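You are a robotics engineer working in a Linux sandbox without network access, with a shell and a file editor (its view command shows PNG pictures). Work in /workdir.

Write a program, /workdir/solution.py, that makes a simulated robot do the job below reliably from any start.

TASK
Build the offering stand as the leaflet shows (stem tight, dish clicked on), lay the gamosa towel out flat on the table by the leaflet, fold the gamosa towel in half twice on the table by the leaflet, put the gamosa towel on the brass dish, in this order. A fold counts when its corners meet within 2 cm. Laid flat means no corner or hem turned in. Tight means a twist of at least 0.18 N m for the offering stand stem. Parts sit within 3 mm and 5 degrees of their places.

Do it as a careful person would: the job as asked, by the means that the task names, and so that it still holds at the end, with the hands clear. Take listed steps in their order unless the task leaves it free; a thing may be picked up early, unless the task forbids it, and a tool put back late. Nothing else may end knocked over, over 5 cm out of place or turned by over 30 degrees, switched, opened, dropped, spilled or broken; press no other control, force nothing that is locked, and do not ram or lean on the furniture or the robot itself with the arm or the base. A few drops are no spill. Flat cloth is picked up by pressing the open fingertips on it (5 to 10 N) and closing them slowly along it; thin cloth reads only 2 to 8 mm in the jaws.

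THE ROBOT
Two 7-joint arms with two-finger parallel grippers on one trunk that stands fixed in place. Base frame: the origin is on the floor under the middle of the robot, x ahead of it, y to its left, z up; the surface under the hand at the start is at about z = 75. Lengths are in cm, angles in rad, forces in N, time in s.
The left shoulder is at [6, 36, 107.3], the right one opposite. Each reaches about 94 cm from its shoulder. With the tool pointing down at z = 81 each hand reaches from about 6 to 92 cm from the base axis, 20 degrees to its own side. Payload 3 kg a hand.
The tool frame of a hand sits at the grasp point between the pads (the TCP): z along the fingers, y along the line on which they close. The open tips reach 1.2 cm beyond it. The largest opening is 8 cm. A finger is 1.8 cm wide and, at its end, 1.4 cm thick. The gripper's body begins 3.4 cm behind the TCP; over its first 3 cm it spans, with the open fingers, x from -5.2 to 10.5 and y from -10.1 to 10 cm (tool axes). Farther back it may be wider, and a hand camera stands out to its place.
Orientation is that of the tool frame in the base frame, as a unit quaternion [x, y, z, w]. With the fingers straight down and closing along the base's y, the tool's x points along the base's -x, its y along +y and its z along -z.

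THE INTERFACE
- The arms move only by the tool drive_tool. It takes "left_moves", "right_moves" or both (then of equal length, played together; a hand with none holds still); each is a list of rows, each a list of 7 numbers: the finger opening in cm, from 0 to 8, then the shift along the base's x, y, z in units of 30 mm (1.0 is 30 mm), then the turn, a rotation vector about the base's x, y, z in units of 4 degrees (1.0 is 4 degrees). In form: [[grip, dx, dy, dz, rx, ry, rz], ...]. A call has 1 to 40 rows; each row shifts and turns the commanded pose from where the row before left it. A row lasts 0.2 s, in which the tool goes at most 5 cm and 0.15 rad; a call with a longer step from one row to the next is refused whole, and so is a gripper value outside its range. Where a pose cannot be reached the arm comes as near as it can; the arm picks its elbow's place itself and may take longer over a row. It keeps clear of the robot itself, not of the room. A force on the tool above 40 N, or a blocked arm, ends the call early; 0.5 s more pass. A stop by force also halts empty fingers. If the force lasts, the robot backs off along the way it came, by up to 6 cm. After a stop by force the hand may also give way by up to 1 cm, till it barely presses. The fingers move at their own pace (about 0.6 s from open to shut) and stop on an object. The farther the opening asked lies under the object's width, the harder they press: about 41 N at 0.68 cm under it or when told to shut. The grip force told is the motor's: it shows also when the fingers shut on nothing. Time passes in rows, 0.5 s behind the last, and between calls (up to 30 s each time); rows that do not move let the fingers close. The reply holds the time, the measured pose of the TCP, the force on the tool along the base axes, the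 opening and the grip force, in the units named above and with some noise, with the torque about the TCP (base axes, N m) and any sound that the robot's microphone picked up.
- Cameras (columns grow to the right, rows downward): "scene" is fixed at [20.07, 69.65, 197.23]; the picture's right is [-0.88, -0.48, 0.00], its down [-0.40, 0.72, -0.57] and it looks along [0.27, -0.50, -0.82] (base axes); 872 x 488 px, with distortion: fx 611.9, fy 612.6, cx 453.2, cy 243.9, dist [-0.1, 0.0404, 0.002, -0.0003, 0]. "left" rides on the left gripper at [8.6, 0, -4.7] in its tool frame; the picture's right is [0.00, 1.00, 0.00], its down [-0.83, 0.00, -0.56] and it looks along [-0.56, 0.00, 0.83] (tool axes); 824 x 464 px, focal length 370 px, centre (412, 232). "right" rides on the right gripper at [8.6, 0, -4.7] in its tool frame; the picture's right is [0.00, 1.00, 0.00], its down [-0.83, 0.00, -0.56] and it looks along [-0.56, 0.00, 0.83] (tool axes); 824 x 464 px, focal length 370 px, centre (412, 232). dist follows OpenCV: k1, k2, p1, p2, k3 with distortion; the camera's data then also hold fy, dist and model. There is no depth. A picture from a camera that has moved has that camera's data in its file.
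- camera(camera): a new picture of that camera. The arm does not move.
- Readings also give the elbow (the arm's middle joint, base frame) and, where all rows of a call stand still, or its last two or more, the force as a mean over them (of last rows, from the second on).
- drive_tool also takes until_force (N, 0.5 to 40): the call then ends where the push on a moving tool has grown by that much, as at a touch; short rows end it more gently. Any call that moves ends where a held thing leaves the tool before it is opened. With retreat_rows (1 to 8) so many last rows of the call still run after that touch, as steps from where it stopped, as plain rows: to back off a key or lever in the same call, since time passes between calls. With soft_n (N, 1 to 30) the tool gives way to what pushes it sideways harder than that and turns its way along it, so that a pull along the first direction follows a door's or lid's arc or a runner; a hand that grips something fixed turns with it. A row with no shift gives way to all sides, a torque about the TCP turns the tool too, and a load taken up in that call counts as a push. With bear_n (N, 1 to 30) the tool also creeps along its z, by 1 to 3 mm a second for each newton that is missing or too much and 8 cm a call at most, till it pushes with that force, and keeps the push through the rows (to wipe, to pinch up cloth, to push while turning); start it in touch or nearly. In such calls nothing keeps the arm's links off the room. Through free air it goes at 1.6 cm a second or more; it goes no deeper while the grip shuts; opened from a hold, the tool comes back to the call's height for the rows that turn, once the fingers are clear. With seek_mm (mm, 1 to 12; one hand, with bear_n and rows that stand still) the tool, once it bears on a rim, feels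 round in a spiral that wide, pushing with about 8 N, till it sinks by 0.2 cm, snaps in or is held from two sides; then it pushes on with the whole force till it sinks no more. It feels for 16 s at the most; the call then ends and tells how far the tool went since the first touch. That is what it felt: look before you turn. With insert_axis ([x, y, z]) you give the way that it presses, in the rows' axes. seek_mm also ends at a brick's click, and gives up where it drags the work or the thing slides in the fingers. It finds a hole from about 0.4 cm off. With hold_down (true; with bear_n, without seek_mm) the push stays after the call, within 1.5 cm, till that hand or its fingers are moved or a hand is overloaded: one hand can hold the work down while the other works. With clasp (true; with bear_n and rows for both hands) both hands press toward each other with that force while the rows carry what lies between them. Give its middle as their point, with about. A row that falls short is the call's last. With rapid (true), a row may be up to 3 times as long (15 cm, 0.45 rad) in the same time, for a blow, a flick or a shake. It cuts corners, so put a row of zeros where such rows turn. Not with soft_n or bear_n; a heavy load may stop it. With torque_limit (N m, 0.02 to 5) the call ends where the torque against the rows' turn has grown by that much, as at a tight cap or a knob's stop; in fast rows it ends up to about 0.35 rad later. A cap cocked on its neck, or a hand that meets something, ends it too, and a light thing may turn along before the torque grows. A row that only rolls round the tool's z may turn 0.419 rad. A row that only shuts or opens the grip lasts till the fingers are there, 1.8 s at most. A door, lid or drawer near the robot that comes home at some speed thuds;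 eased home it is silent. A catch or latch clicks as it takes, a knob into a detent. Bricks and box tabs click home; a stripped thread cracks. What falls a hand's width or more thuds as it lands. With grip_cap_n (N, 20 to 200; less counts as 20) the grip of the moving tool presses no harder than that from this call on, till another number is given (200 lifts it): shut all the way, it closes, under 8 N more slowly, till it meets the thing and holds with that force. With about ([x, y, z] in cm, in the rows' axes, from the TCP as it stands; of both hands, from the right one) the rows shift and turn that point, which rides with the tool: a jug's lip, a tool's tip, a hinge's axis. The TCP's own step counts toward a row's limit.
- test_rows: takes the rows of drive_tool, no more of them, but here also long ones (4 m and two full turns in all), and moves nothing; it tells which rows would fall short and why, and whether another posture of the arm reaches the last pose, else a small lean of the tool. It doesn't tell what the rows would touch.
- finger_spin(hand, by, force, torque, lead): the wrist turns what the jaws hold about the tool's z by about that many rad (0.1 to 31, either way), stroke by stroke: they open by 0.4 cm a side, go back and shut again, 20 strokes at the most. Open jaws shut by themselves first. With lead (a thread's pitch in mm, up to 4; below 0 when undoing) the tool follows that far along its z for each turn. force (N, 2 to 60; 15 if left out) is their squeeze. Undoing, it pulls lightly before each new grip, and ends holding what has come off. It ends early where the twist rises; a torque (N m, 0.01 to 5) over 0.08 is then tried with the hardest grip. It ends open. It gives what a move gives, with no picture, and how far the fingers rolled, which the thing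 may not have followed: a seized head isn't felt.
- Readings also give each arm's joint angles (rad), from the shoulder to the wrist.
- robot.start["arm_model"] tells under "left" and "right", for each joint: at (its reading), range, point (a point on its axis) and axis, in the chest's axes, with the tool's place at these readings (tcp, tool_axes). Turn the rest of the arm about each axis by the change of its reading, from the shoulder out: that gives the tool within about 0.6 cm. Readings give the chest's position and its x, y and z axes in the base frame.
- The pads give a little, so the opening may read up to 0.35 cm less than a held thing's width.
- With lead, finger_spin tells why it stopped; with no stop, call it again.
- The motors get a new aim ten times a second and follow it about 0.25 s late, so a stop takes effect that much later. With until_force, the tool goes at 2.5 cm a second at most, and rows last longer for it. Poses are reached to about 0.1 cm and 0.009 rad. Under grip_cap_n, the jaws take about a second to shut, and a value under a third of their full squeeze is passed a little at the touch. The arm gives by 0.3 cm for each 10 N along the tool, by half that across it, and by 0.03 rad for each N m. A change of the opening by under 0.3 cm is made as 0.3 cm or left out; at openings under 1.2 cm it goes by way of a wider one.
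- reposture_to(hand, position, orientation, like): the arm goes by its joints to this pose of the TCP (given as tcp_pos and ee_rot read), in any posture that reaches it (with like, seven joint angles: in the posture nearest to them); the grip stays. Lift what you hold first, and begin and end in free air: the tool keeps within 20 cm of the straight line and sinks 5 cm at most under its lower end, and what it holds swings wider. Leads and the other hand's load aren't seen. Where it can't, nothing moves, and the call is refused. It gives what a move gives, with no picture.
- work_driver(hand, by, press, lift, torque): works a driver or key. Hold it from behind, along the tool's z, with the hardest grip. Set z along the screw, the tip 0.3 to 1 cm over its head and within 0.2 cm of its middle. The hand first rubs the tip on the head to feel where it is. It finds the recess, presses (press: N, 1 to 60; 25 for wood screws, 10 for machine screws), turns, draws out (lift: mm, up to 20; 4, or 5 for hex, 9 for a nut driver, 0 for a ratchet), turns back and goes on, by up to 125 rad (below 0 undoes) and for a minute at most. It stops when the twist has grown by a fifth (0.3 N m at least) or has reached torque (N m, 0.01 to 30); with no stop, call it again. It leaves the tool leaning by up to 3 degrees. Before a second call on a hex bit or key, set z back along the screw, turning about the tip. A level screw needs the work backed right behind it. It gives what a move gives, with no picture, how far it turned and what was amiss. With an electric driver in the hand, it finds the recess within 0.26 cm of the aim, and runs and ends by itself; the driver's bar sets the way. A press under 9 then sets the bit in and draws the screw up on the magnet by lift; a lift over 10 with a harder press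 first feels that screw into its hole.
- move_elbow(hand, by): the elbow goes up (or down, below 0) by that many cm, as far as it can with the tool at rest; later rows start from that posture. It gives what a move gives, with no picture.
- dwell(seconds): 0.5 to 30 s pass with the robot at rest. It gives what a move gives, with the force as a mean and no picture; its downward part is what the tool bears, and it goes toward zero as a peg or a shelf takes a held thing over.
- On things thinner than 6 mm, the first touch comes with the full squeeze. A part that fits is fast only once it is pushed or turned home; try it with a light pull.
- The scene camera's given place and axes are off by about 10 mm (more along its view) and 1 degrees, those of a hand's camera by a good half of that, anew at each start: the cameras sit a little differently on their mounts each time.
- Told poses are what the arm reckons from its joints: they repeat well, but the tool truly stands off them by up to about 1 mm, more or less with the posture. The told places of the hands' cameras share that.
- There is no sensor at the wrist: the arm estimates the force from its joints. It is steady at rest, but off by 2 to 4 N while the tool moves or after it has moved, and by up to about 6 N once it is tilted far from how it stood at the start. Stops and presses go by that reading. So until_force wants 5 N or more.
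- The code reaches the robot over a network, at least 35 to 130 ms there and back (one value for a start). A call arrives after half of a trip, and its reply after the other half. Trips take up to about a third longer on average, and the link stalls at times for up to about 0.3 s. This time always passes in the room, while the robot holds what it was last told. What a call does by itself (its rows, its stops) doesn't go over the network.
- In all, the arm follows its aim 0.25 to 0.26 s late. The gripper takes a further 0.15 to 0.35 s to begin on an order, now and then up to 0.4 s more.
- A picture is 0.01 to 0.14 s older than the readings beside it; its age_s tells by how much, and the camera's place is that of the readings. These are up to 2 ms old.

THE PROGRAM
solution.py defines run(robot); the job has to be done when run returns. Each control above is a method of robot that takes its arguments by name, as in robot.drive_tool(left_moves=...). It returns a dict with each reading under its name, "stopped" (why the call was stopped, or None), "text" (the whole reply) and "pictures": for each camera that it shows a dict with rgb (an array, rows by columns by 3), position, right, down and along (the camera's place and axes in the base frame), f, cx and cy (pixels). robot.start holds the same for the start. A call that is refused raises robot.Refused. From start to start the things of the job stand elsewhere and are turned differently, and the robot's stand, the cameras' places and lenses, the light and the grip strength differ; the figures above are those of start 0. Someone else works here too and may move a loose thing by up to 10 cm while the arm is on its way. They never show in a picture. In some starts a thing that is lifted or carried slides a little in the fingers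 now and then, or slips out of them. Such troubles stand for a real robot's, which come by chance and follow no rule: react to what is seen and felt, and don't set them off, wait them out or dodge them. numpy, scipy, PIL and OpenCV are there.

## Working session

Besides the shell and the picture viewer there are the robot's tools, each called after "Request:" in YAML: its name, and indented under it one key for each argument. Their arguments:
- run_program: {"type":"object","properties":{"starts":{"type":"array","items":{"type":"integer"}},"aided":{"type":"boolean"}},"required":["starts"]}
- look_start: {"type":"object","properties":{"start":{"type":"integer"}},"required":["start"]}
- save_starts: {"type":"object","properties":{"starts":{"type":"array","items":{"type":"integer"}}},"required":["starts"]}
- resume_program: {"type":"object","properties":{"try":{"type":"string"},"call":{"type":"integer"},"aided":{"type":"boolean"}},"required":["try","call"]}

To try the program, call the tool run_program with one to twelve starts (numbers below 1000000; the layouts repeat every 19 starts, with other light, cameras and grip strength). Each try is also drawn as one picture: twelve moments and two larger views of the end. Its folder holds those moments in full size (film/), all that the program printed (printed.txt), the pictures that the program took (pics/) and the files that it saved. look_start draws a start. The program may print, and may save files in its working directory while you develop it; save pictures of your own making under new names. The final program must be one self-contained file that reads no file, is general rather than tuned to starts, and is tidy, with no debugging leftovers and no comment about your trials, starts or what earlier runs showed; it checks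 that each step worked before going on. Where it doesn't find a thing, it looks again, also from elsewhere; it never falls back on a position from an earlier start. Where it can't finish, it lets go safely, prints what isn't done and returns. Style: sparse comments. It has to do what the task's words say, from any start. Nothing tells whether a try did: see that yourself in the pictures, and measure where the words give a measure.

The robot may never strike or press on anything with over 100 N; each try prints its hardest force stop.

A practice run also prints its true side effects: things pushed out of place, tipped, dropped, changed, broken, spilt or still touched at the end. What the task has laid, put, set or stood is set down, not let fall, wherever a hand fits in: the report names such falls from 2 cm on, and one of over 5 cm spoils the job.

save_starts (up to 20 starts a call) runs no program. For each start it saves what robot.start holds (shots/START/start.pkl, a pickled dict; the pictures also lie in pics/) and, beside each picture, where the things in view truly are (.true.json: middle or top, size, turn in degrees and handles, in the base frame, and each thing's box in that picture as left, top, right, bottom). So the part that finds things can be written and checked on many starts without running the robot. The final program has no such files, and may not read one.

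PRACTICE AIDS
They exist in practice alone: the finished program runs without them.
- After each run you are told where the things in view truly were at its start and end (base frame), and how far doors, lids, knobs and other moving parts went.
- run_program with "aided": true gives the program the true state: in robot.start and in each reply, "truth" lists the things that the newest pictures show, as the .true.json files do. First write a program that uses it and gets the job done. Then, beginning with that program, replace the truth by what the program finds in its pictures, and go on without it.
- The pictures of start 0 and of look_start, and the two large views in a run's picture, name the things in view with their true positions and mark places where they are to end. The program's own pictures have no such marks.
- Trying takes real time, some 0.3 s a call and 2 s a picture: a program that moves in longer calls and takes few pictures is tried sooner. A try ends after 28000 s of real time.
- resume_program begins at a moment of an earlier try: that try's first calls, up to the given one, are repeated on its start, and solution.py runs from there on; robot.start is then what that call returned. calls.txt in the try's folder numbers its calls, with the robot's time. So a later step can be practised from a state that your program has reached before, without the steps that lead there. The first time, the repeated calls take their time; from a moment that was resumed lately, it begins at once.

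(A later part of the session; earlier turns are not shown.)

View /workdir/tmp/a.png

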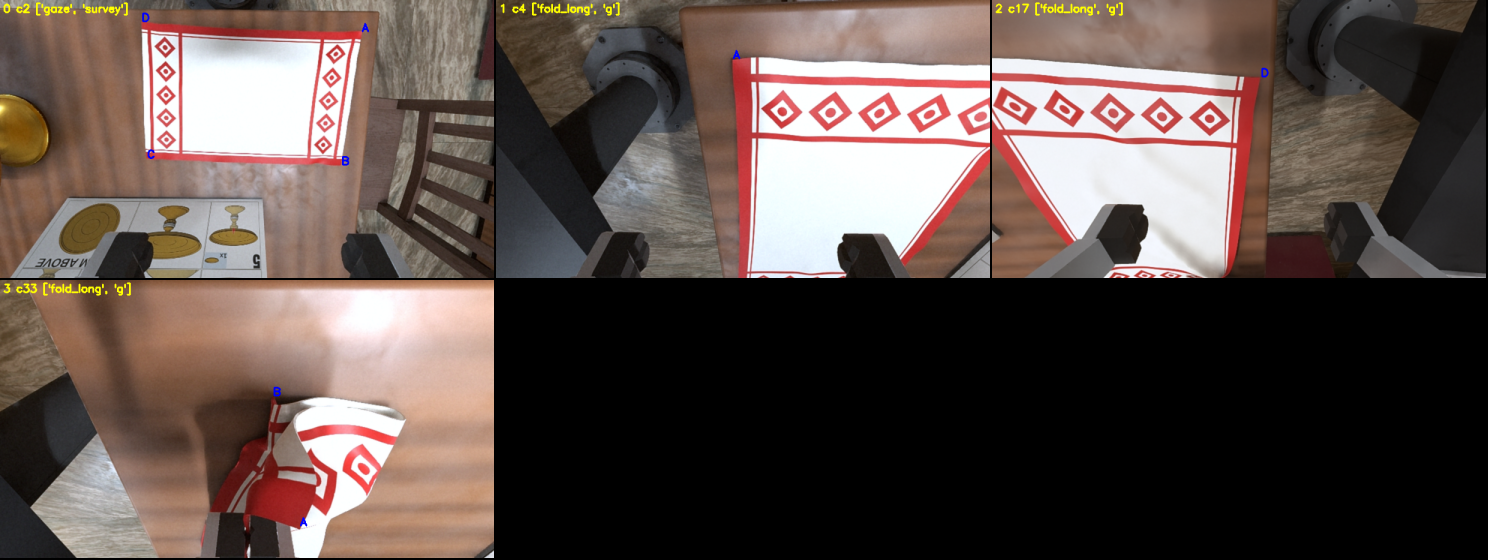

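```bash
cd /workdir/dev; wc -l src/*.py; cat src/a_motion.py
```

```text
  293 src/a_motion.py
  160 src/b_view.py
   34 src/c_survey.py
  115 src/d_parts.py
  380 src/e_stand.py
   90 src/f_cloth.py
  248 src/g_towel.py
 1320 total
"""Builds the offering stand, lays the gamosa flat, folds it twice and puts it on the dish.

After a first survey everything is reckoned in the table's frame: the origin lies under the middle
of its near edge, x points to the leaflet, y to the left. Lengths are in cm.
"""
import itertools
import math
from math import radians as rad

import cv2
import numpy as np
from scipy.optimize import least_squares, minimize
from scipy.spatial.transform import Rotation

TABLE = 75.0
HALF_WIDTH = 42.0
LEAFLET = 37.8
TIP = 1.23
CAMERA_AT = np.array([8.6, 0.0, -4.7])
CAMERA_LEAN = rad(34.2)
PAD_CORNER = np.array([0.9, 4.92, 0.92])
FINGER_ROW = 320
UP = np.array([0.0, 0.0, 1.0])
DOWN = np.diag([-1.0, 1.0, -1.0])


class Trouble(Exception):
    """A step did not work out and may be tried again."""


class Stuck(Exception):
    """The job cannot go on."""


def norm(v):
    return float(np.linalg.norm(v))


def unit(v):
    return np.asarray(v, float) / max(norm(v), 1e-9)


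def at(xy, z):
    xy = np.asarray(xy, float)[..., :2]
    return np.concatenate([xy, np.full_like(xy[..., :1], z)], -1)


def heading(angle):
    return np.stack([np.cos(angle), np.sin(angle)], -1)


def around(count):
    return heading(np.arange(count) * math.tau / count)


def angle_of(v):
    return math.atan2(v[1], v[0])


def left_of(v):
    return np.array([-v[1], v[0]])


def wrap(angle, near=0.0):
    return near + (angle - near + math.pi) % math.tau - math.pi


def turned(vector):
    return Rotation.from_rotvec(vector).as_matrix()


def grid(low, high, step):
    return np.stack(np.meshgrid(*(np.arange(a, b + step / 2, step) for a, b in zip(low, high)), indexing='ij'), -1)


def ramp(value, low, high):
    return np.clip((value - low) / (high - low), 0, 1)


class Pose:
    """A TCP place, a yaw (from the camera toward the fingers) and a lean (the level vector, in rad, that the fingers point to)."""

    def __init__(self, pos, yaw, lean=(0.0, 0.0)):
        self.pos, self.yaw, self.lean = np.array(pos, float), float(yaw), np.array(lean, float)

    @classmethod
    def of(cls, pos, rot, near):
        lean = unit(rot[:2, 2]) * math.acos(np.clip(-rot[2, 2], -1, 1))
        rest = cls(pos, 0, lean).rot.T @ rot
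        return cls(pos, wrap(-math.atan2(rest[1, 0], rest[0, 0]), near), lean)

    @property
    def rot(self):
        return turned([self.lean[1], -self.lean[0], 0]) @ turned(UP * self.yaw) @ DOWN

    def to(self, pos):
        return Pose(pos, self.yaw, self.lean)

    def moved(self, shift):
        return self.to(self.pos + shift)

    def level(self, z):
        return self.to(at(self.pos, z))

    def toward(self, other, part):
        return Pose(*(a + (b - a) * part for a, b in
                      ((self.pos, other.pos), (self.yaw, other.yaw), (self.lean, other.lean))))


def viewpoint(eye, yaw, tilt):
    """The pose that puts the hand camera at eye, looking tilt away from straight down toward yaw."""
    pose = Pose(eye, yaw, heading(yaw) * (tilt - CAMERA_LEAN))
    return pose.moved(-pose.rot @ CAMERA_AT)


class Hand:
    def __init__(self, rig, name):
        self.rig, self.name = rig, name
        self.side = 1 if name == 'left' else -1
        self.grip, self.yaw = 8.0, 0.0
        self.mount, self.balance = np.zeros(6), np.ones(3)

    def reading(self, key):
        return self.rig.state[f'{self.name}_{key}']

    @property
    def pos(self):
        return self.rig.local(self.reading('tcp_pos'))

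    @property
    def rot(self):
        return self.rig.axes.T @ Rotation.from_quat(self.reading('ee_rot')).as_matrix()

    @property
    def pose(self):
        return Pose.of(self.pos, self.rot, self.yaw)

    @property
    def gap(self):
        return self.reading('finger_gap')

    @property
    def force(self):
        return self.rig.axes.T @ self.rig.state.get(f'{self.name}_mean force', self.reading('force'))

    @property
    def shoulder(self):
        return self.rig.local([6.0, 36.0 * self.side, 107.3])

    def bearing(self, pos):
        return angle_of(pos[:2] - self.shoulder[:2])

    def easy_yaw(self, pos):
        """The yaw at which the wrist is in the middle of its range."""
        return self.bearing(pos) - self.side * rad(45)

    def stretch(self, pose):
        """How far the wrist is from the shoulder; the arm spans about 72."""
        axis = pose.rot[:, 2]
        offset = pose.pos - 20.7 * axis - self.shoulder
        return math.hypot(offset @ axis, norm(np.cross(offset, axis)) - 8.8)

    def reaching(self, pose, limit=68.0):
        """The pose, leant away from the shoulder as far as the reach needs."""
        out = heading(self.bearing(pose.pos))
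        for extra in np.radians(np.arange(0, 70, 2)):
            leant = Pose(pose.pos, pose.yaw, pose.lean + out * extra)
            if self.stretch(leant) < limit:
                break
        return leant

    def move(self, *way, **options):
        return self.rig.move({self: way}, **options)

    def can(self, *way):
        return self.rig.can({self: way})

    def way_to(self, pose, height):
        now = self.pose
        return now.level(max(now.pos[2], height)), pose.level(max(pose.pos[2], height)), pose

    def rise(self, z):
        """Goes up to z, giving up some of its lean and yaw where the arm needs that."""
        now = self.pose
        if now.pos[2] > z - 0.5:
            return
        for ease, shift in itertools.product((0, 0.25, 0.6, 1), (0, 6, -6)):
            goal = now.toward(Pose(now.pos, self.easy_yaw(now.pos)), ease).to(at(now.pos[:2] + shift * heading(self.bearing(now.pos)), z))
            if self.can(goal):
                return self.move(goal, step=3)
        self.rig.call('move_elbow', hand=self.name, by=10)
        self.move(now.level(z))

    def straighten(self, place, z=104):
        """Lifts the hand and brings the arm to its usual posture over a place."""
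        self.rise(z - 2)
        pose = Pose(at(place, z), self.easy_yaw(place))
        pose = self.reaching(pose.moved(at(heading(self.bearing(place)), 0) * max(40 - self.stretch(pose), 0)))
        self.rig.call('reposture_to', hand=self.name, position=(self.rig.origin + self.rig.axes @ pose.pos).tolist(),
                      orientation=Rotation.from_matrix(self.rig.axes @ pose.rot).as_quat().tolist(),
                      like=[0.1, 0.0, 0.1, 2.0, 0.0, 1.1, -0.8])
        self.yaw = pose.yaw

    def park(self):
        self.straighten(self.rig.local([42, 42 * self.side, 0]), 114)

    def settle(self, pose):
        for _ in range(3):
            self.move(pose, step=2)
            if norm(self.pos - pose.pos) < 0.06:
                break

    def touch(self, shift, force=5, step=0.4):
        """Moves until something is felt; tells whether it was."""
        return bool(self.move(self.pose.moved(shift), step=step, until_force=force)['stopped'])

    def stay(self, rows=1, **options):
        return self.rig.drive({self: [[self.grip] + [0.0] * 6] * rows}, **options)

    def open(self, grip):
        self.grip = grip
        return self.stay()

    def look(self):
        picture = self.rig.call('camera', camera=self.name)['pictures'][self.name]
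        return View(picture, self)


class Rig:
    def __init__(self, robot):
        self.robot, self.state = robot, robot.start
        self.origin, self.axes = np.zeros(3), np.eye(3)
        self.left, self.right = self.hands = Hand(self, 'left'), Hand(self, 'right')

    def local(self, point):
        return (np.asarray(point, float) - self.origin) @ self.axes

    def adopt_frame(self, origin, yaw):
        self.origin, self.axes = at(origin, 0), turned(UP * yaw)
        for hand in self.hands:
            hand.yaw -= yaw

    def call(self, control, **arguments):
        try:
            reply = getattr(self.robot, control)(**arguments)
        except self.robot.Refused as refusal:
            raise Trouble(f'{control} was refused: {refusal}')
        if 'left_tcp_pos' in reply:
            self.state = reply
        return reply

    def row(self, grip, a, b):
        spin = Rotation.from_matrix(b.rot @ a.rot.T).as_rotvec(degrees=True)
        return [float(v) for v in (grip, *self.axes @ (b.pos - a.pos) / 3, *self.axes @ spin / 4)]

    def paths(self, ways, step, turn):
        paths = {hand: [hand.pose] for hand in ways}
        for goals in zip(*ways.values()):
            legs = [(path, path[-1], goal) for path, goal in zip(paths.values(), goals)]
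            count = max(math.ceil(max(norm(b.pos - a.pos) / step, (abs(b.yaw - a.yaw) + norm(b.lean - a.lean)) / turn) - 0.01)
                        for _, a, b in legs)
            for path, a, b in legs:
                path += [a.toward(b, (i + 1) / count) for i in range(count)]
        return {hand: path if len(path) > 1 else path * 2 for hand, path in paths.items()}

    def rows(self, paths):
        return {hand: [self.row(hand.grip, a, b) for a, b in zip(path, path[1:])] for hand, path in paths.items()}

    def can(self, ways):
        rows = self.rows(self.paths(ways, 25, 0.7))
        return 'fall short' not in self.call('test_rows', **{f'{hand.name}_moves': rows[hand] for hand in rows})['text']

    def drive(self, rows, **options):
        reply = self.call('drive_tool', **{f'{hand.name}_moves': rows[hand] for hand in rows}, **options)
        stop = reply['stopped'] or ''
        if 'left the tool' in stop:
            raise Trouble('it slipped out of the fingers')
        if 'passed its limit' in stop or 'blocked' in stop:
            raise Trouble('the arm met something')
        if 'out of reach' in reply['text']:
            raise Trouble('a pose was out of reach')
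        return reply

    def move(self, ways, step=4.0, turn=0.14, **options):
        paths = self.paths(ways, step, turn)
        for first in range(0, len(next(iter(paths.values()))) - 1, 40):
            part = {hand: path[first:first + 41] for hand, path in paths.items()}
            for hand, path in part.items():
                hand.yaw = (min(pose.yaw for pose in path) + max(pose.yaw for pose in path)) / 2
            reply = self.drive(self.rows(part), **options)
            if reply['stopped']:
                break
        return reply
```

```bash
cd /workdir/dev; cat src/g_towel.py
```

```text
def gaze(hand, place, height, yaw=0.0):
    """A picture of a place on the table from above, or from as far out as the arm reaches."""
    for back in range(0, 40, 3):
        pose = viewpoint(at(place - back * heading(yaw), TABLE + height), yaw, rad(10) + math.atan2(back, height))
        if hand.stretch(pose) < 68:
            break
    hand.grip = 8
    hand.move(*hand.way_to(pose, 0))
    return hand.look()


class Towel:
    """Lays the towel flat with a long hem toward the robot, folds it twice and puts it on the dish."""
    LENGTH, WIDTH = 41.5, 26.3

    def __init__(self, rig, dish):
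        self.rig, self.dish = rig, dish
        self.left, self.right = rig.hands
        self.near = max(3.5, self.left.shoulder[0] + 29)

    def go(self, hand, *way, **options):
        return hand.move(*(hand.reaching(pose) for pose in way), **options)

    def carry(self, middles, span, yaw, along=(0.0, 1.0), **options):
        """Moves both hands, a span apart, with their middle along a way."""
        offset = at(along, 0) * span / 2
        ways = {hand: [hand.reaching(Pose(middle + hand.side * offset, angle_of(along) - math.pi / 2 - hand.side * yaw), 70)
                       for middle in middles] for hand in self.rig.hands}
        return self.rig.move(ways, **options)

    def holding(self, *hands):
        if min(hand.gap for hand in hands) < 0.08:
            raise Trouble('the cloth is not in the fingers')

    def pinch(self, hand, pose):
        """Presses the open fingertips on the cloth under a pose and closes them along it; tells whether that held."""
        hand.grip = 4.4
        self.go(hand, pose, step=2.5)
        hand.touch(-6 * UP, force=6, step=0.5)
        self.rig.drive({hand: [[grip] + [0.0] * 6 for grip in (4.4, 4.4, 4.4, 4.4, 3.3, 2.3, 1.3, 0.0, 0.0)]}, bear_n=7)
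        hand.grip = 0
        hand.move(hand.pose.moved(2.5 * UP), step=1)
        return hand.gap > 0.08

    def pinch_corner(self, hand, corner):
        def over(inset, height):
            spot = corner.tip + inset * corner.inward
            easy = hand.easy_yaw(spot)
            return Pose(at(spot, TABLE + height), easy + np.clip(wrap(angle_of(corner.inward) - easy), -rad(158), rad(158)))

        for inset in (3.3, 3.5, 3.8, 4.2):
            hand.grip = 8
            self.go(hand, *hand.way_to(over(inset, 16), 0))
            corner = next((other for other in Sheet(hand.look(), corner.tip - 12, corner.tip + 12).corners(0.25)
                           if other.side == corner.side and norm(other.tip - corner.tip) < 3), None)
            if corner is None:
                break
            if self.pinch(hand, over(inset, 6)):
                return
        raise Trouble('the corner was not caught')

    def trail(self, yaw):
        """Lets the towel hang from the left hand and draws it out along the table."""
        left, x = self.left, 15
        self.go(left, left.pose.level(max(left.pos[2], 104)), Pose((x, 6, 124), yaw), Pose((x, -3, 124), yaw), step=3)
        self.rig.call('dwell', seconds=1)
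        self.go(left, *(Pose((x, y, z), yaw) for y, z in ((2, 117), (21, 103), (39, 95))), step=2)
        self.holding(left)

    def turn_out(self, sheet):
        """Lifts the trailing end and lays it away from the robot, which brings the side of the long hem on top."""
        left, right = self.left.pos, self.right
        away = np.linalg.norm(sheet.cloth - left[:2], axis=1)
        end = sheet.cloth[abs(away - away.max() + 3.5) < 0.5].mean(0)
        if not self.pinch(right, Pose(at(end, TABLE + 6), angle_of(left[:2] - end))):
            return
        start = Pose(left + unit(np.array([9, end[1], 101]) - left) * (norm(right.pos - left) - 2), rad(90))
        self.go(right, start, step=2.5)
        if right.touch(unit(start.pos - left) * (43 - norm(start.pos - left)), force=6, step=0.4):
            right.move(right.pose.moved(unit(left - right.pos)))
        span = norm(right.pos - left)
        self.holding(*self.rig.hands)
        self.go(right, *(Pose((x, left[1] - math.sqrt(span ** 2 - (x - left[0]) ** 2 - (z - left[2]) ** 2), z), rad(90))
                         for x, z in ((7, 98), (14, 91), (21, 84), (26, 79.5))), step=1.5)
        right.open(7)
        right.move(right.pose.level(96))

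    def second_corner(self):
        """Finds the corner at the other end of the long hem that the left hand holds."""
        for turns_left in (3, 2, 1, 0):
            sheet = Sheet(gaze(self.right, np.array([16, 13]), 34, rad(70)))
            for corner in sheet.corners():
                toward = self.left.pos - at(corner.tip, TABLE)
                if corner.side < 0 and 26 < norm(toward) < 41 and corner.hem @ unit(toward[:2]) > 0.5:
                    return corner
            if turns_left:
                self.turn_out(sheet)
        raise Trouble('no second corner showed')

    def tauten(self, most):
        """Draws the hands apart till the cloth between them is just taut."""
        apart = unit(self.left.pos - self.right.pos)
        shift = apart * max(most - norm(self.left.pos - self.right.pos), 0) / 2
        if self.rig.move({hand: [hand.pose.moved(hand.side * shift)] for hand in self.rig.hands}, step=0.15, until_force=6)['stopped']:
            self.rig.move({hand: [hand.pose.moved(-hand.side * 0.2 * apart)] for hand in self.rig.hands})
        self.holding(*self.rig.hands)
        return norm(self.left.pos - self.right.pos)

    def let_go(self):
        """Opens both hands at once, in the air, so that the pleats spring flat."""
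        for hand in self.rig.hands:
            hand.grip = 7.0
        self.rig.drive({hand: [[7.0] + [0.0] * 6] * 2 for hand in self.rig.hands})

    def withdraw(self):
        self.rig.move({hand: [hand.pose.level(86), hand.pose.moved([2, 3, 0]).level(104)] for hand in self.rig.hands})
        self.right.park()

    def smooth(self):
        """Strokes the two corners that were just let go outward with the shut fingertips."""
        hands = self.rig.hands
        outward = {hand: unit([-1, hand.side, 0]) for hand in hands}
        self.rig.move({hand: [hand.pose.moved(outward[hand] + 2 * UP)] for hand in hands})
        for hand in hands:
            hand.open(0)
            hand.move(hand.pose.level(TABLE + 3))
            hand.touch(-3 * UP, force=5, step=0.4)
        self.rig.move({hand: [hand.pose.moved(1.8 * outward[hand])] for hand in hands}, step=0.3, bear_n=4)

    def lay(self):
        near = self.near
        y = next((y for y in np.arange(18, 12, -0.5)
                  if self.left.stretch(self.left.reaching(Pose((near + 27.5, y + 19, 101), 0), 70)) < 70.5), 12)
        span = min(norm(self.left.pos - self.right.pos) - 2, 33)
        self.carry([np.array([near + 12, y + 2, 106])], span, rad(45), step=2.5)
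        span = self.tauten(39)
        self.carry([np.array([near + x, y, z]) for x, z in ((26, 104), (27.5, 101))], span, rad(45), step=2)
        self.rig.call('dwell', seconds=1)
        self.carry([np.array([near + x, y, z]) for x, z in ((20, 92), (8.5, 81), (4.5, 79))], span, rad(45), step=1.5)
        self.let_go()
        self.smooth()
        self.withdraw()

    def survey(self, height=46):
        return Sheet(gaze(self.left, np.array([self.near + 13, 17]), height))

    def spread(self):
        corners = self.survey().corners()
        first = next(corner for corner in corners if corner.side > 0)
        self.pinch_corner(self.left, first)
        self.trail(0)
        self.pinch_corner(self.right, self.second_corner())
        self.lay()

    def scoop(self, hand, edge, inward, yaw, opening, thickness, steps, vary=0.0):
        """Takes all layers at an edge: the inner finger pins them while the outer one comes in from the bare table."""
        def pose(gap):
            roll = thickness * ((1 - vary) / (opening + 1.4) + vary / (max(gap, 1.3) + 1.4))
            return Pose(at(edge + inward * (opening - gap / 2 - 0.5), TABLE + 3), yaw, inward * roll)

        hand.grip = opening
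        hand.move(*hand.way_to(pose(opening), 0), step=3)
        hand.settle(pose(opening))
        hand.touch(-3 * UP, force=5, step=0.5)
        hand.stay(3, bear_n=6)
        gaps = [*np.linspace(opening, 1.3, steps), 0.0]
        for before, gap in zip(gaps, gaps[1:]):
            hand.grip, start = float(gap), pose(before)
            half, rest = self.rig.row(gap, start, start.toward(pose(gap), 0.5)), self.rig.row(gap, start, start)
            self.rig.drive({hand: [half, half] + [rest] * (1 if gap else 3)}, bear_n=6)
        hand.move(hand.pose.moved(2 * UP), step=1)
        return hand.gap > 0.08

    def near_corner(self, view, hand, place):
        for corner in Sheet(view, place - 9, place + 9).corners(0.35):
            if corner.side == hand.side and corner.end[0] > 0.7:
                return corner.tip
        raise Trouble('a corner is not where it should be')

    def fold_long(self, corners):
        """Lifts the near hem, lays the far half down in its place and brings the held hem back onto it."""
        near, hands = self.near, self.rig.hands
        along = unit(corners[0] - corners[1])
        inward = -left_of(along)
        for hand, tip in zip(hands, corners):
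            yaw, inset = angle_of(inward) - hand.side * rad(90), -hand.side * 4 * along
            for _ in range(3):
                hand.grip = 8
                hand.move(*hand.way_to(Pose(at(tip + inset + inward, TABLE + 14), yaw), 0))
                view = hand.look()
                tip = self.near_corner(view, hand, tip)
                if self.scoop(hand, Sheet(view, tip - 9, tip + 9).edge(tip + inset, -inward), inward, yaw, 3.6, 0.085, 4):
                    break
            self.holding(hand)
        span = norm(self.left.pos - self.right.pos)
        y = next((y for y in np.arange(18, 13, -0.5) if self.left.stretch(Pose((near + 7, y + 19.5, 76), 0)) < 70), 13)
        middle = (self.left.pos + self.right.pos) / 2
        self.carry([middle + (3, 0, 10), middle + (3, 0, 19), np.array([near + 2, y, 103])], span - 0.5, rad(90), step=2)
        span = self.tauten(37)
        self.carry([np.array([near + x, y, z]) for x, z in ((-2, 103), (-0.5, 100))], span, rad(90), step=1)
        self.carry([np.array([near + x, y, z]) for x, z in ((7.5, 95), (18.5, 86), (15.5, 87), (11.5, 86.5), (7.5, 83.5))], span, rad(90), step=1.5)
        tips = [self.near_corner(hand.look(), hand, np.array([near, y + hand.side * 20.7])) for hand in hands]
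        along = unit(tips[0] - tips[1])
        self.carry([at((tips[0] + tips[1]) / 2 - 3.2 * left_of(along), 79)], span, rad(90), along, step=1)
        self.carry([(self.left.pos + self.right.pos) / 2], span - 0.4, rad(90), along)
        self.let_go()
        self.withdraw()

    def fold_short(self, sheet, tips):
        """Turns the left end over onto the right one; the tilt at the end lets the held hem flip forward."""
        hand, along = self.left, unit(tips[0] - tips[1])
        inward = -left_of(along)
        yaw = angle_of(inward)
        goal = sheet.edge(tips[1] + 6 * inward, -along) + 6 * along
        self.scoop(hand, sheet.edge(tips[0] + 6 * inward, along), -along, yaw, 4.6, 0.3, 4, 1.0)
        start, end = hand.pos[:2], goal - 1.6 * along
        arc = [Pose(at(start + (end - start) * (1 - math.cos(part * math.pi)) / 2, 78.3 + 2.2 * part + 13 * math.sin(part * math.pi)), yaw)
               for part in np.linspace(0.1, 0.8, 8)]
        hand.move(*arc, step=1.5)
        hand.move(Pose(at(goal + along, 83), yaw, along * rad(38)), Pose(at(goal, 80.3), yaw, along * rad(38)), step=1)
        self.holding(hand)
        hand.open(3)
        hand.move(hand.pose.moved(at(-3 * along, 0)), step=0.7)
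        hand.move(Pose(hand.pos + 4 * UP, yaw))

    def offer(self, sheet):
        """Takes the packet by its open end and trails it down onto the dish."""
        hand = self.right
        self.left.park()
        place = sheet.cloth.mean(0)
        sheet = Sheet(gaze(hand, place, 28), place - 16, place + 16, TABLE + 0.4)
        tips = [corner for corner in sheet.corners(0.35) if corner.side < 0]
        along = tips[0].hem
        inward = -left_of(along)
        edge = sheet.edge(tips[0].tip + 5 * inward, -along)
        self.scoop(hand, edge, along, angle_of(inward), 5.5, 0.42, 5, 0.5)
        start = hand.pose
        self.go(hand, *(start.to(at(start.pos[:2] + along * ahead, z)) for ahead, z in ((3, 90), (6, 98), (6, 116))), step=2)
        over = self.dish - [1.6, 0]
        self.go(hand, Pose(at(over + [0, 11], 115), 0), step=2)
        self.rig.call('dwell', seconds=1)
        self.go(hand, *(Pose(at(over + [0, y], z), 0) for y, z in ((10, 112), (7, 109), (0, 102), (-5.5, 96), (-7, 95))), step=1.2)
        self.holding(hand)
        hand.open(7)
        hand.move(hand.pose.level(104))
        return Sheet(gaze(hand, self.dish, 45), self.dish - 17, self.dish + 17, 91.9)
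```

```bash
cd /workdir/dev; cat src/f_cloth.py; cat src/b_view.py
```

```text
def red(colours):
    """How red each place of a map is against the reddest near it; wood, white and glare give none."""
    excess = np.maximum(colours[..., 0] - colours[..., 1] - 2 * np.maximum(colours[..., 1] - colours[..., 2], 0), 0)
    return ramp(excess / np.maximum(cv2.dilate(excess, disc(1)), 0.3 * colours[..., 0] + 10), 0.25, 0.65)


def white(colours):
    green, blue, _ = chroma(colours)
    return ramp(green, -0.06, -0.02) * ramp(blue, -0.2, -0.12)


def disc(width):
    return cv2.getStructuringElement(cv2.MORPH_ELLIPSE, (2 * round(width / 2 / Sheet.STEP) + 1,) * 2)


class Corner:
    """A corner of the towel: its tip, and the directions of the red long hem and of the white end from there."""
    PRINT = [(grid(low, high, 0.2).reshape(-1, 2), is_red) for low, high, is_red in (
        ((0.3, 0.3), (1.7, 1.1), True), ((2.0, 0.3), (4.0, 1.1), True), ((1.6, 1.8), (1.6, 3.6), True),
        ((-0.9, 0.2), (-0.3, 1.4), False), ((0.2, -0.9), (3.6, -0.3), False), ((0.3, 1.9), (0.9, 3.5), False),
        ((2.3, 1.9), (3.1, 2.9), False))]

    def __init__(self, tip, hem, end, score):
        self.tip, self.hem, self.end, self.score = tip, hem, end, score
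        self.inward = unit(hem + end)
        self.side = 1 if end @ left_of(hem) > 0 else -1


class Sheet:
    """The towel from above: a map of its red print, and the outline of all cloth that hangs together with it."""
    STEP = 0.125

    def __init__(self, view, low=(-2, -14), high=(LEAFLET - 0.5, HALF_WIDTH + 2), z=TABLE + 0.1):
        self.points = grid(low, high, self.STEP)
        colours, self.seen = view.sample(at(self.points, z))
        self.red = (red(colours) * self.seen).astype(np.float32)
        cloth = (cv2.GaussianBlur((white(colours) * self.seen).astype(np.float32), (0, 0), 1) > 0.5) | (self.red > 0.5)
        cloth = cv2.morphologyEx(cv2.morphologyEx(cloth.astype(np.uint8), cv2.MORPH_CLOSE, disc(0.8)), cv2.MORPH_OPEN, disc(0.5))
        _, labels = cv2.connectedComponents(cloth)
        amounts = np.bincount(labels.ravel(), (self.red * cloth).ravel()) * self.STEP ** 2
        self.mask = (labels == amounts.argmax()) & (amounts.max() > 2)
        self.cloth = self.points[self.mask]
        dot, gap, frame = (self.filtered([(np.vstack([radius * around(24) for radius in radii]), True)])
                           for radii in ((0.1, 0.25), (0.7,), (1.15, 1.25)))
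        self.diamonds = np.minimum(dot, frame) - gap

    def filtered(self, pattern):
        half = round(4.5 / self.STEP)
        kernel = np.zeros((2 * half + 1,) * 2, np.float32)
        for spots, is_red in pattern:
            np.add.at(kernel, tuple(np.round(spots / self.STEP).astype(int).T + half), (1 if is_red else -1) / len(spots))
        return cv2.filter2D(self.red, -1, kernel, borderType=cv2.BORDER_CONSTANT)

    def amount(self, layer, points):
        index = ((points - self.points[0, 0]) / self.STEP)[..., ::-1].astype(np.float32)
        return cv2.remap(layer.astype(np.float32), index.reshape(-1, index.shape[-2], 2), None, cv2.INTER_LINEAR).reshape(index.shape[:-1])

    def refine_corner(self, tip, angle, turn):
        best = None
        for reach, twist in ((0.3, 8), (0.1, 3)):
            options = grid((-2,) * 4, (2,) * 4, 1).reshape(-1, 4) * [reach / 2, reach / 2, rad(twist) / 2, rad(twist)]
            options += [*tip, angle, angle + turn * math.pi / 2] if best is None else best
            axes = heading(options[:, 2:])
            scores = np.prod([abs(self.amount(self.red, options[:, None, :2] + spots @ axes).mean(1) - (not is_red))
                              for spots, is_red in Corner.PRINT], 0) - 0.1 * abs((axes[:, 0] * axes[:, 1]).sum(1))
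            best = options[scores.argmax()]
        axes = heading(best[2:])
        diamond = self.amount(self.diamonds, best[:2] + grid((3.6, 3.3), (5.2, 5.1), 0.1).reshape(-1, 2) @ axes).max()
        return Corner(best[:2], *axes, float(scores.max() * (0.5 + 0.5 * ramp(diamond, 0.2, 0.5))))

    def corners(self, least=0.6):
        """The corners that the print shows, the clearest first."""
        shapes = list(itertools.product(np.radians(np.arange(0, 360, 10)), (1, -1)))
        scores = np.array([self.filtered([(spots @ [heading(angle), turn * left_of(heading(angle))], is_red) for spots, is_red in Corner.PRINT])
                           for angle, turn in shapes])
        best, which = scores.max(0), scores.argmax(0)
        peaks = np.argwhere((best == cv2.dilate(best, disc(1))) & (best > 1.7) & (cv2.erode(self.seen.astype(np.uint8), disc(3), borderValue=0) > 0))
        found = [self.refine_corner(self.points[i, j], *shapes[which[i, j]]) for i, j in peaks]
        found = sorted((corner for corner in found if corner.score > least), key=lambda corner: -corner.score)
        return [corner for i, corner in enumerate(found) if all(norm(corner.tip - other.tip) > 2 for other in found[:i])]

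    def edge(self, point, direction):
        """Where the cloth ends on the line from a point in a direction."""
        offsets = self.cloth - point
        offsets = offsets[abs(offsets @ left_of(direction)) < 1]
        if not len(offsets):
            raise Trouble('the edge of the towel was not found')
        return point + direction * np.percentile(offsets @ direction, 99.5)


class View:
    """A hand camera's picture, with its pose corrected for how the camera sits on its mount."""

    def __init__(self, picture, hand):
        self.raw = np.ascontiguousarray(picture['rgb'], np.uint8)
        self.told_eye = hand.rig.local(picture['position'])
        self.told_axes = hand.rig.axes.T @ np.array([picture[key] for key in ('right', 'down', 'along')], float).T
        self.focal, self.centre = picture['f'], np.array([picture['cx'], picture['cy']]) - 0.5
        self.remount(hand.mount)
        self.rebalance(hand.balance)

    def remount(self, mount):
        self.eye = self.told_eye + self.told_axes @ mount[:3]
        self.axes = self.told_axes @ turned(mount[3:])

    def rebalance(self, balance):
        self.rgb = cv2.GaussianBlur(np.minimum(self.raw * balance, 255).astype(np.float32), (0, 0), 0.6)

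    def pixels(self, points):
        local = (np.asarray(points, float) - self.eye) @ self.axes
        return local[..., :2] / np.maximum(local[..., 2:], 1e-3) * self.focal + self.centre

    def rays(self, pixels):
        flat = (np.asarray(pixels, float) - self.centre) / self.focal
        rays = np.concatenate([flat, np.ones_like(flat[..., :1])], -1) @ self.axes.T
        return rays / np.linalg.norm(rays, axis=-1, keepdims=True)

    def clear(self, pixels, floor=FINGER_ROW):
        """Whether pixels lie in the picture and above the band that the fingers travel in."""
        u, v = pixels[..., 0], pixels[..., 1]
        height, width = self.raw.shape[:2]
        return (u > 2) & (u < width - 3) & (v > 2) & (v < min(floor, height - 3))

    def colours(self, pixels):
        pixels = pixels.astype(np.float32)
        colours = cv2.remap(self.rgb, pixels.reshape(len(pixels), -1, 2), None, cv2.INTER_LINEAR, borderMode=cv2.BORDER_REPLICATE)
        return colours.reshape(pixels.shape[:-1] + (3,))

    def sample(self, points, floor=FINGER_ROW):
        pixels = self.pixels(points)
        return self.colours(pixels), self.clear(pixels, floor)


def steepest_rise(profile):
    rise = np.maximum(np.diff(profile), 0)
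    first = max(rise.argmax() - 2, 0)
    weights = rise[first:first + 5] + 1e-6
    return first + 0.5 + weights @ np.arange(len(weights)) / weights.sum()


def find_pads(views):
    """The outer tip corners of the two open pads in the picture, and the colour of the grey fingers beside them."""
    stack = np.array([view.raw for view in views])
    colour, brightest = stack.mean(0), cv2.GaussianBlur(stack.max((0, 3)).astype(np.float32), (0, 0), 0.8)
    grey = colour.max(2)
    dark = (brightest < 1.5 * np.percentile(brightest[340:], 6) + 12).astype(np.uint8)
    dark[:280] = 0
    count, labels, stats, middles = cv2.connectedComponentsWithStats(cv2.morphologyEx(dark, cv2.MORPH_OPEN, np.ones((9, 9))))
    corners, greys = [], []
    for side in (-1, 1):
        pad = max(range(1, count), key=lambda i: stats[i, 4] * ((middles[i, 0] - views[0].centre[0]) * side > 0))
        rows, columns = np.nonzero(labels == pad)
        top = int(np.percentile(rows, 2))
        lines = np.arange(top + 8, min(top + 38, rows.max()))
        rough = [side * (side * columns[rows == v]).max() for v in lines]
        edge = np.polyfit(lines, [u + side * (steepest_rise(grey[v, u + side * np.arange(-5, 7)]) - 5)
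                                  for u, v in zip(rough, lines)], 1)
        tip = np.median([top + 4 - steepest_rise(grey[top + 4 - np.arange(14), int(np.polyval(edge, top)) - side * i])
                         for i in range(10, 28)])
        corners.append([np.polyval(edge, tip), tip])
        greys += [colour[v, u + side * 9] for u, v in zip(rough, lines)]
    return np.array(corners), np.median(greys, 0)


def match_features(views):
    sift = cv2.SIFT_create(2500, contrastThreshold=0.02)
    features, pairs = [], []
    for view in views:
        points, looks = sift.detectAndCompute(cv2.cvtColor(view.raw[:FINGER_ROW], cv2.COLOR_RGB2GRAY), None)
        features.append((view, np.array([point.pt for point in points]) - 0.25, looks))
    for (a, pixels_a, looks_a), (b, pixels_b, looks_b) in itertools.combinations(features, 2):
        good = [(best.queryIdx, best.trainIdx) for best, second in cv2.BFMatcher().knnMatch(looks_a, looks_b, k=2)
                if best.distance < 0.8 * second.distance]
        if good and norm(a.told_eye - b.told_eye) > 2:
            first, second = np.array(good).T
            pairs.append((a, b, pixels_a[first], pixels_b[second]))
    return pairs


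def calibrate(hand, views):
    """Finds the camera's white balance and its offset on its mount, with the hand still at the last view.

    The offset puts the pads where they are seen and makes the sight lines of matching features meet.
    """
    corners, grey = find_pads(views)
    pads = hand.pos + (PAD_CORNER * [[1, -1, 1], [1, 1, 1]]) @ hand.rot.T
    pairs = match_features(views)

    def misses(mount):
        for view in views:
            view.remount(mount)
        out = []
        for a, b, pixels_a, pixels_b in pairs:
            base, ray_a, ray_b = unit(b.eye - a.eye), a.rays(pixels_a), b.rays(pixels_b)
            plane_a, plane_b = np.cross(base, ray_a), np.cross(base, ray_b)
            out.append((plane_a * ray_b).sum(1) * a.focal / np.sqrt((plane_a ** 2 + plane_b ** 2).sum(1)))
        return np.concatenate(out)

    def costs(mount):
        seen = misses(mount)[keep] / noise
        return np.concatenate([np.arcsinh(seen) * math.sqrt(60 / max(len(seen), 60)),
                               (views[-1].pixels(pads) - corners).ravel() / 0.7, mount / usual])

    mount, usual = np.zeros(6), np.array([0.5, 0.5, 1.0, 0.01, 0.01, 0.01])
    for gate, noise in ((0, 1.0), (12, 2.0), (4, 0.8), (1.5, 0.4)):
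        keep = abs(misses(mount)) < gate
        mount = least_squares(costs, mount, x_scale=usual).x
    hand.mount, hand.balance = mount, grey.max() / grey
    for view in views:
        view.remount(hand.mount)
        view.rebalance(hand.balance)


def chroma(colours):
    """Log ratios of green to red and of blue to green, and the log brightness."""
    logs = np.log(colours + 6)
    return logs[..., 1] - logs[..., 0], logs[..., 2] - logs[..., 1], logs[..., 0]


def find_table(views):
    """The middle of the table's near edge and the table's yaw, from where its wood ends in all views."""
    step = 0.5
    points = grid((-20, -100), (140, 100), step)
    slopes, counts = np.zeros(points.shape, np.float32), np.full(points.shape[:2], 1.5, np.float32)
    for view in views:
        colours, clear = view.sample(at(points, TABLE))
        green, _, light = chroma(colours)
        wood = cv2.GaussianBlur(0.7 * light - 4 * green, (0, 0), 1)
        clear = cv2.erode(clear.astype(np.uint8), np.ones((5, 5)))
        slopes += np.tanh(np.stack(np.gradient(wood), -1) / 0.1) * clear[..., None]
        counts += clear
    slopes /= counts[..., None]

    def best_at(yaw):
        axes = np.array([heading(yaw), left_of(heading(yaw))])
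        places = grid((-10, -110), (130, 110), step) @ axes
        index = ((places - points[0, 0]) / step)[..., ::-1].astype(np.float32)
        ahead, aside = np.moveaxis(cv2.remap(slopes, index, None, cv2.INTER_LINEAR) @ axes.T, -1, 0)
        half, deep = round(HALF_WIDTH / step), round(LEAFLET / step)
        sides = np.roll(cv2.blur(aside, (1, deep)), -deep // 2, 0)
        score = (cv2.blur(ahead, (2 * half, 1)) + 0.5 * (np.roll(sides, half, 1) - np.roll(sides, -half, 1))
                 - 0.3 * np.roll(cv2.blur(ahead, (half, 1)), -deep, 0))
        best = np.unravel_index(score.argmax(), score.shape)
        return float(score[best]), yaw, places[best]

    _, yaw, _ = max(best_at(yaw) for yaw in np.radians(np.arange(-75, 76, 1.5)))
    score, yaw, origin = max(best_at(yaw + extra) for extra in np.radians(np.arange(-1, 1.1, 0.25)))
    return origin, yaw, score
```

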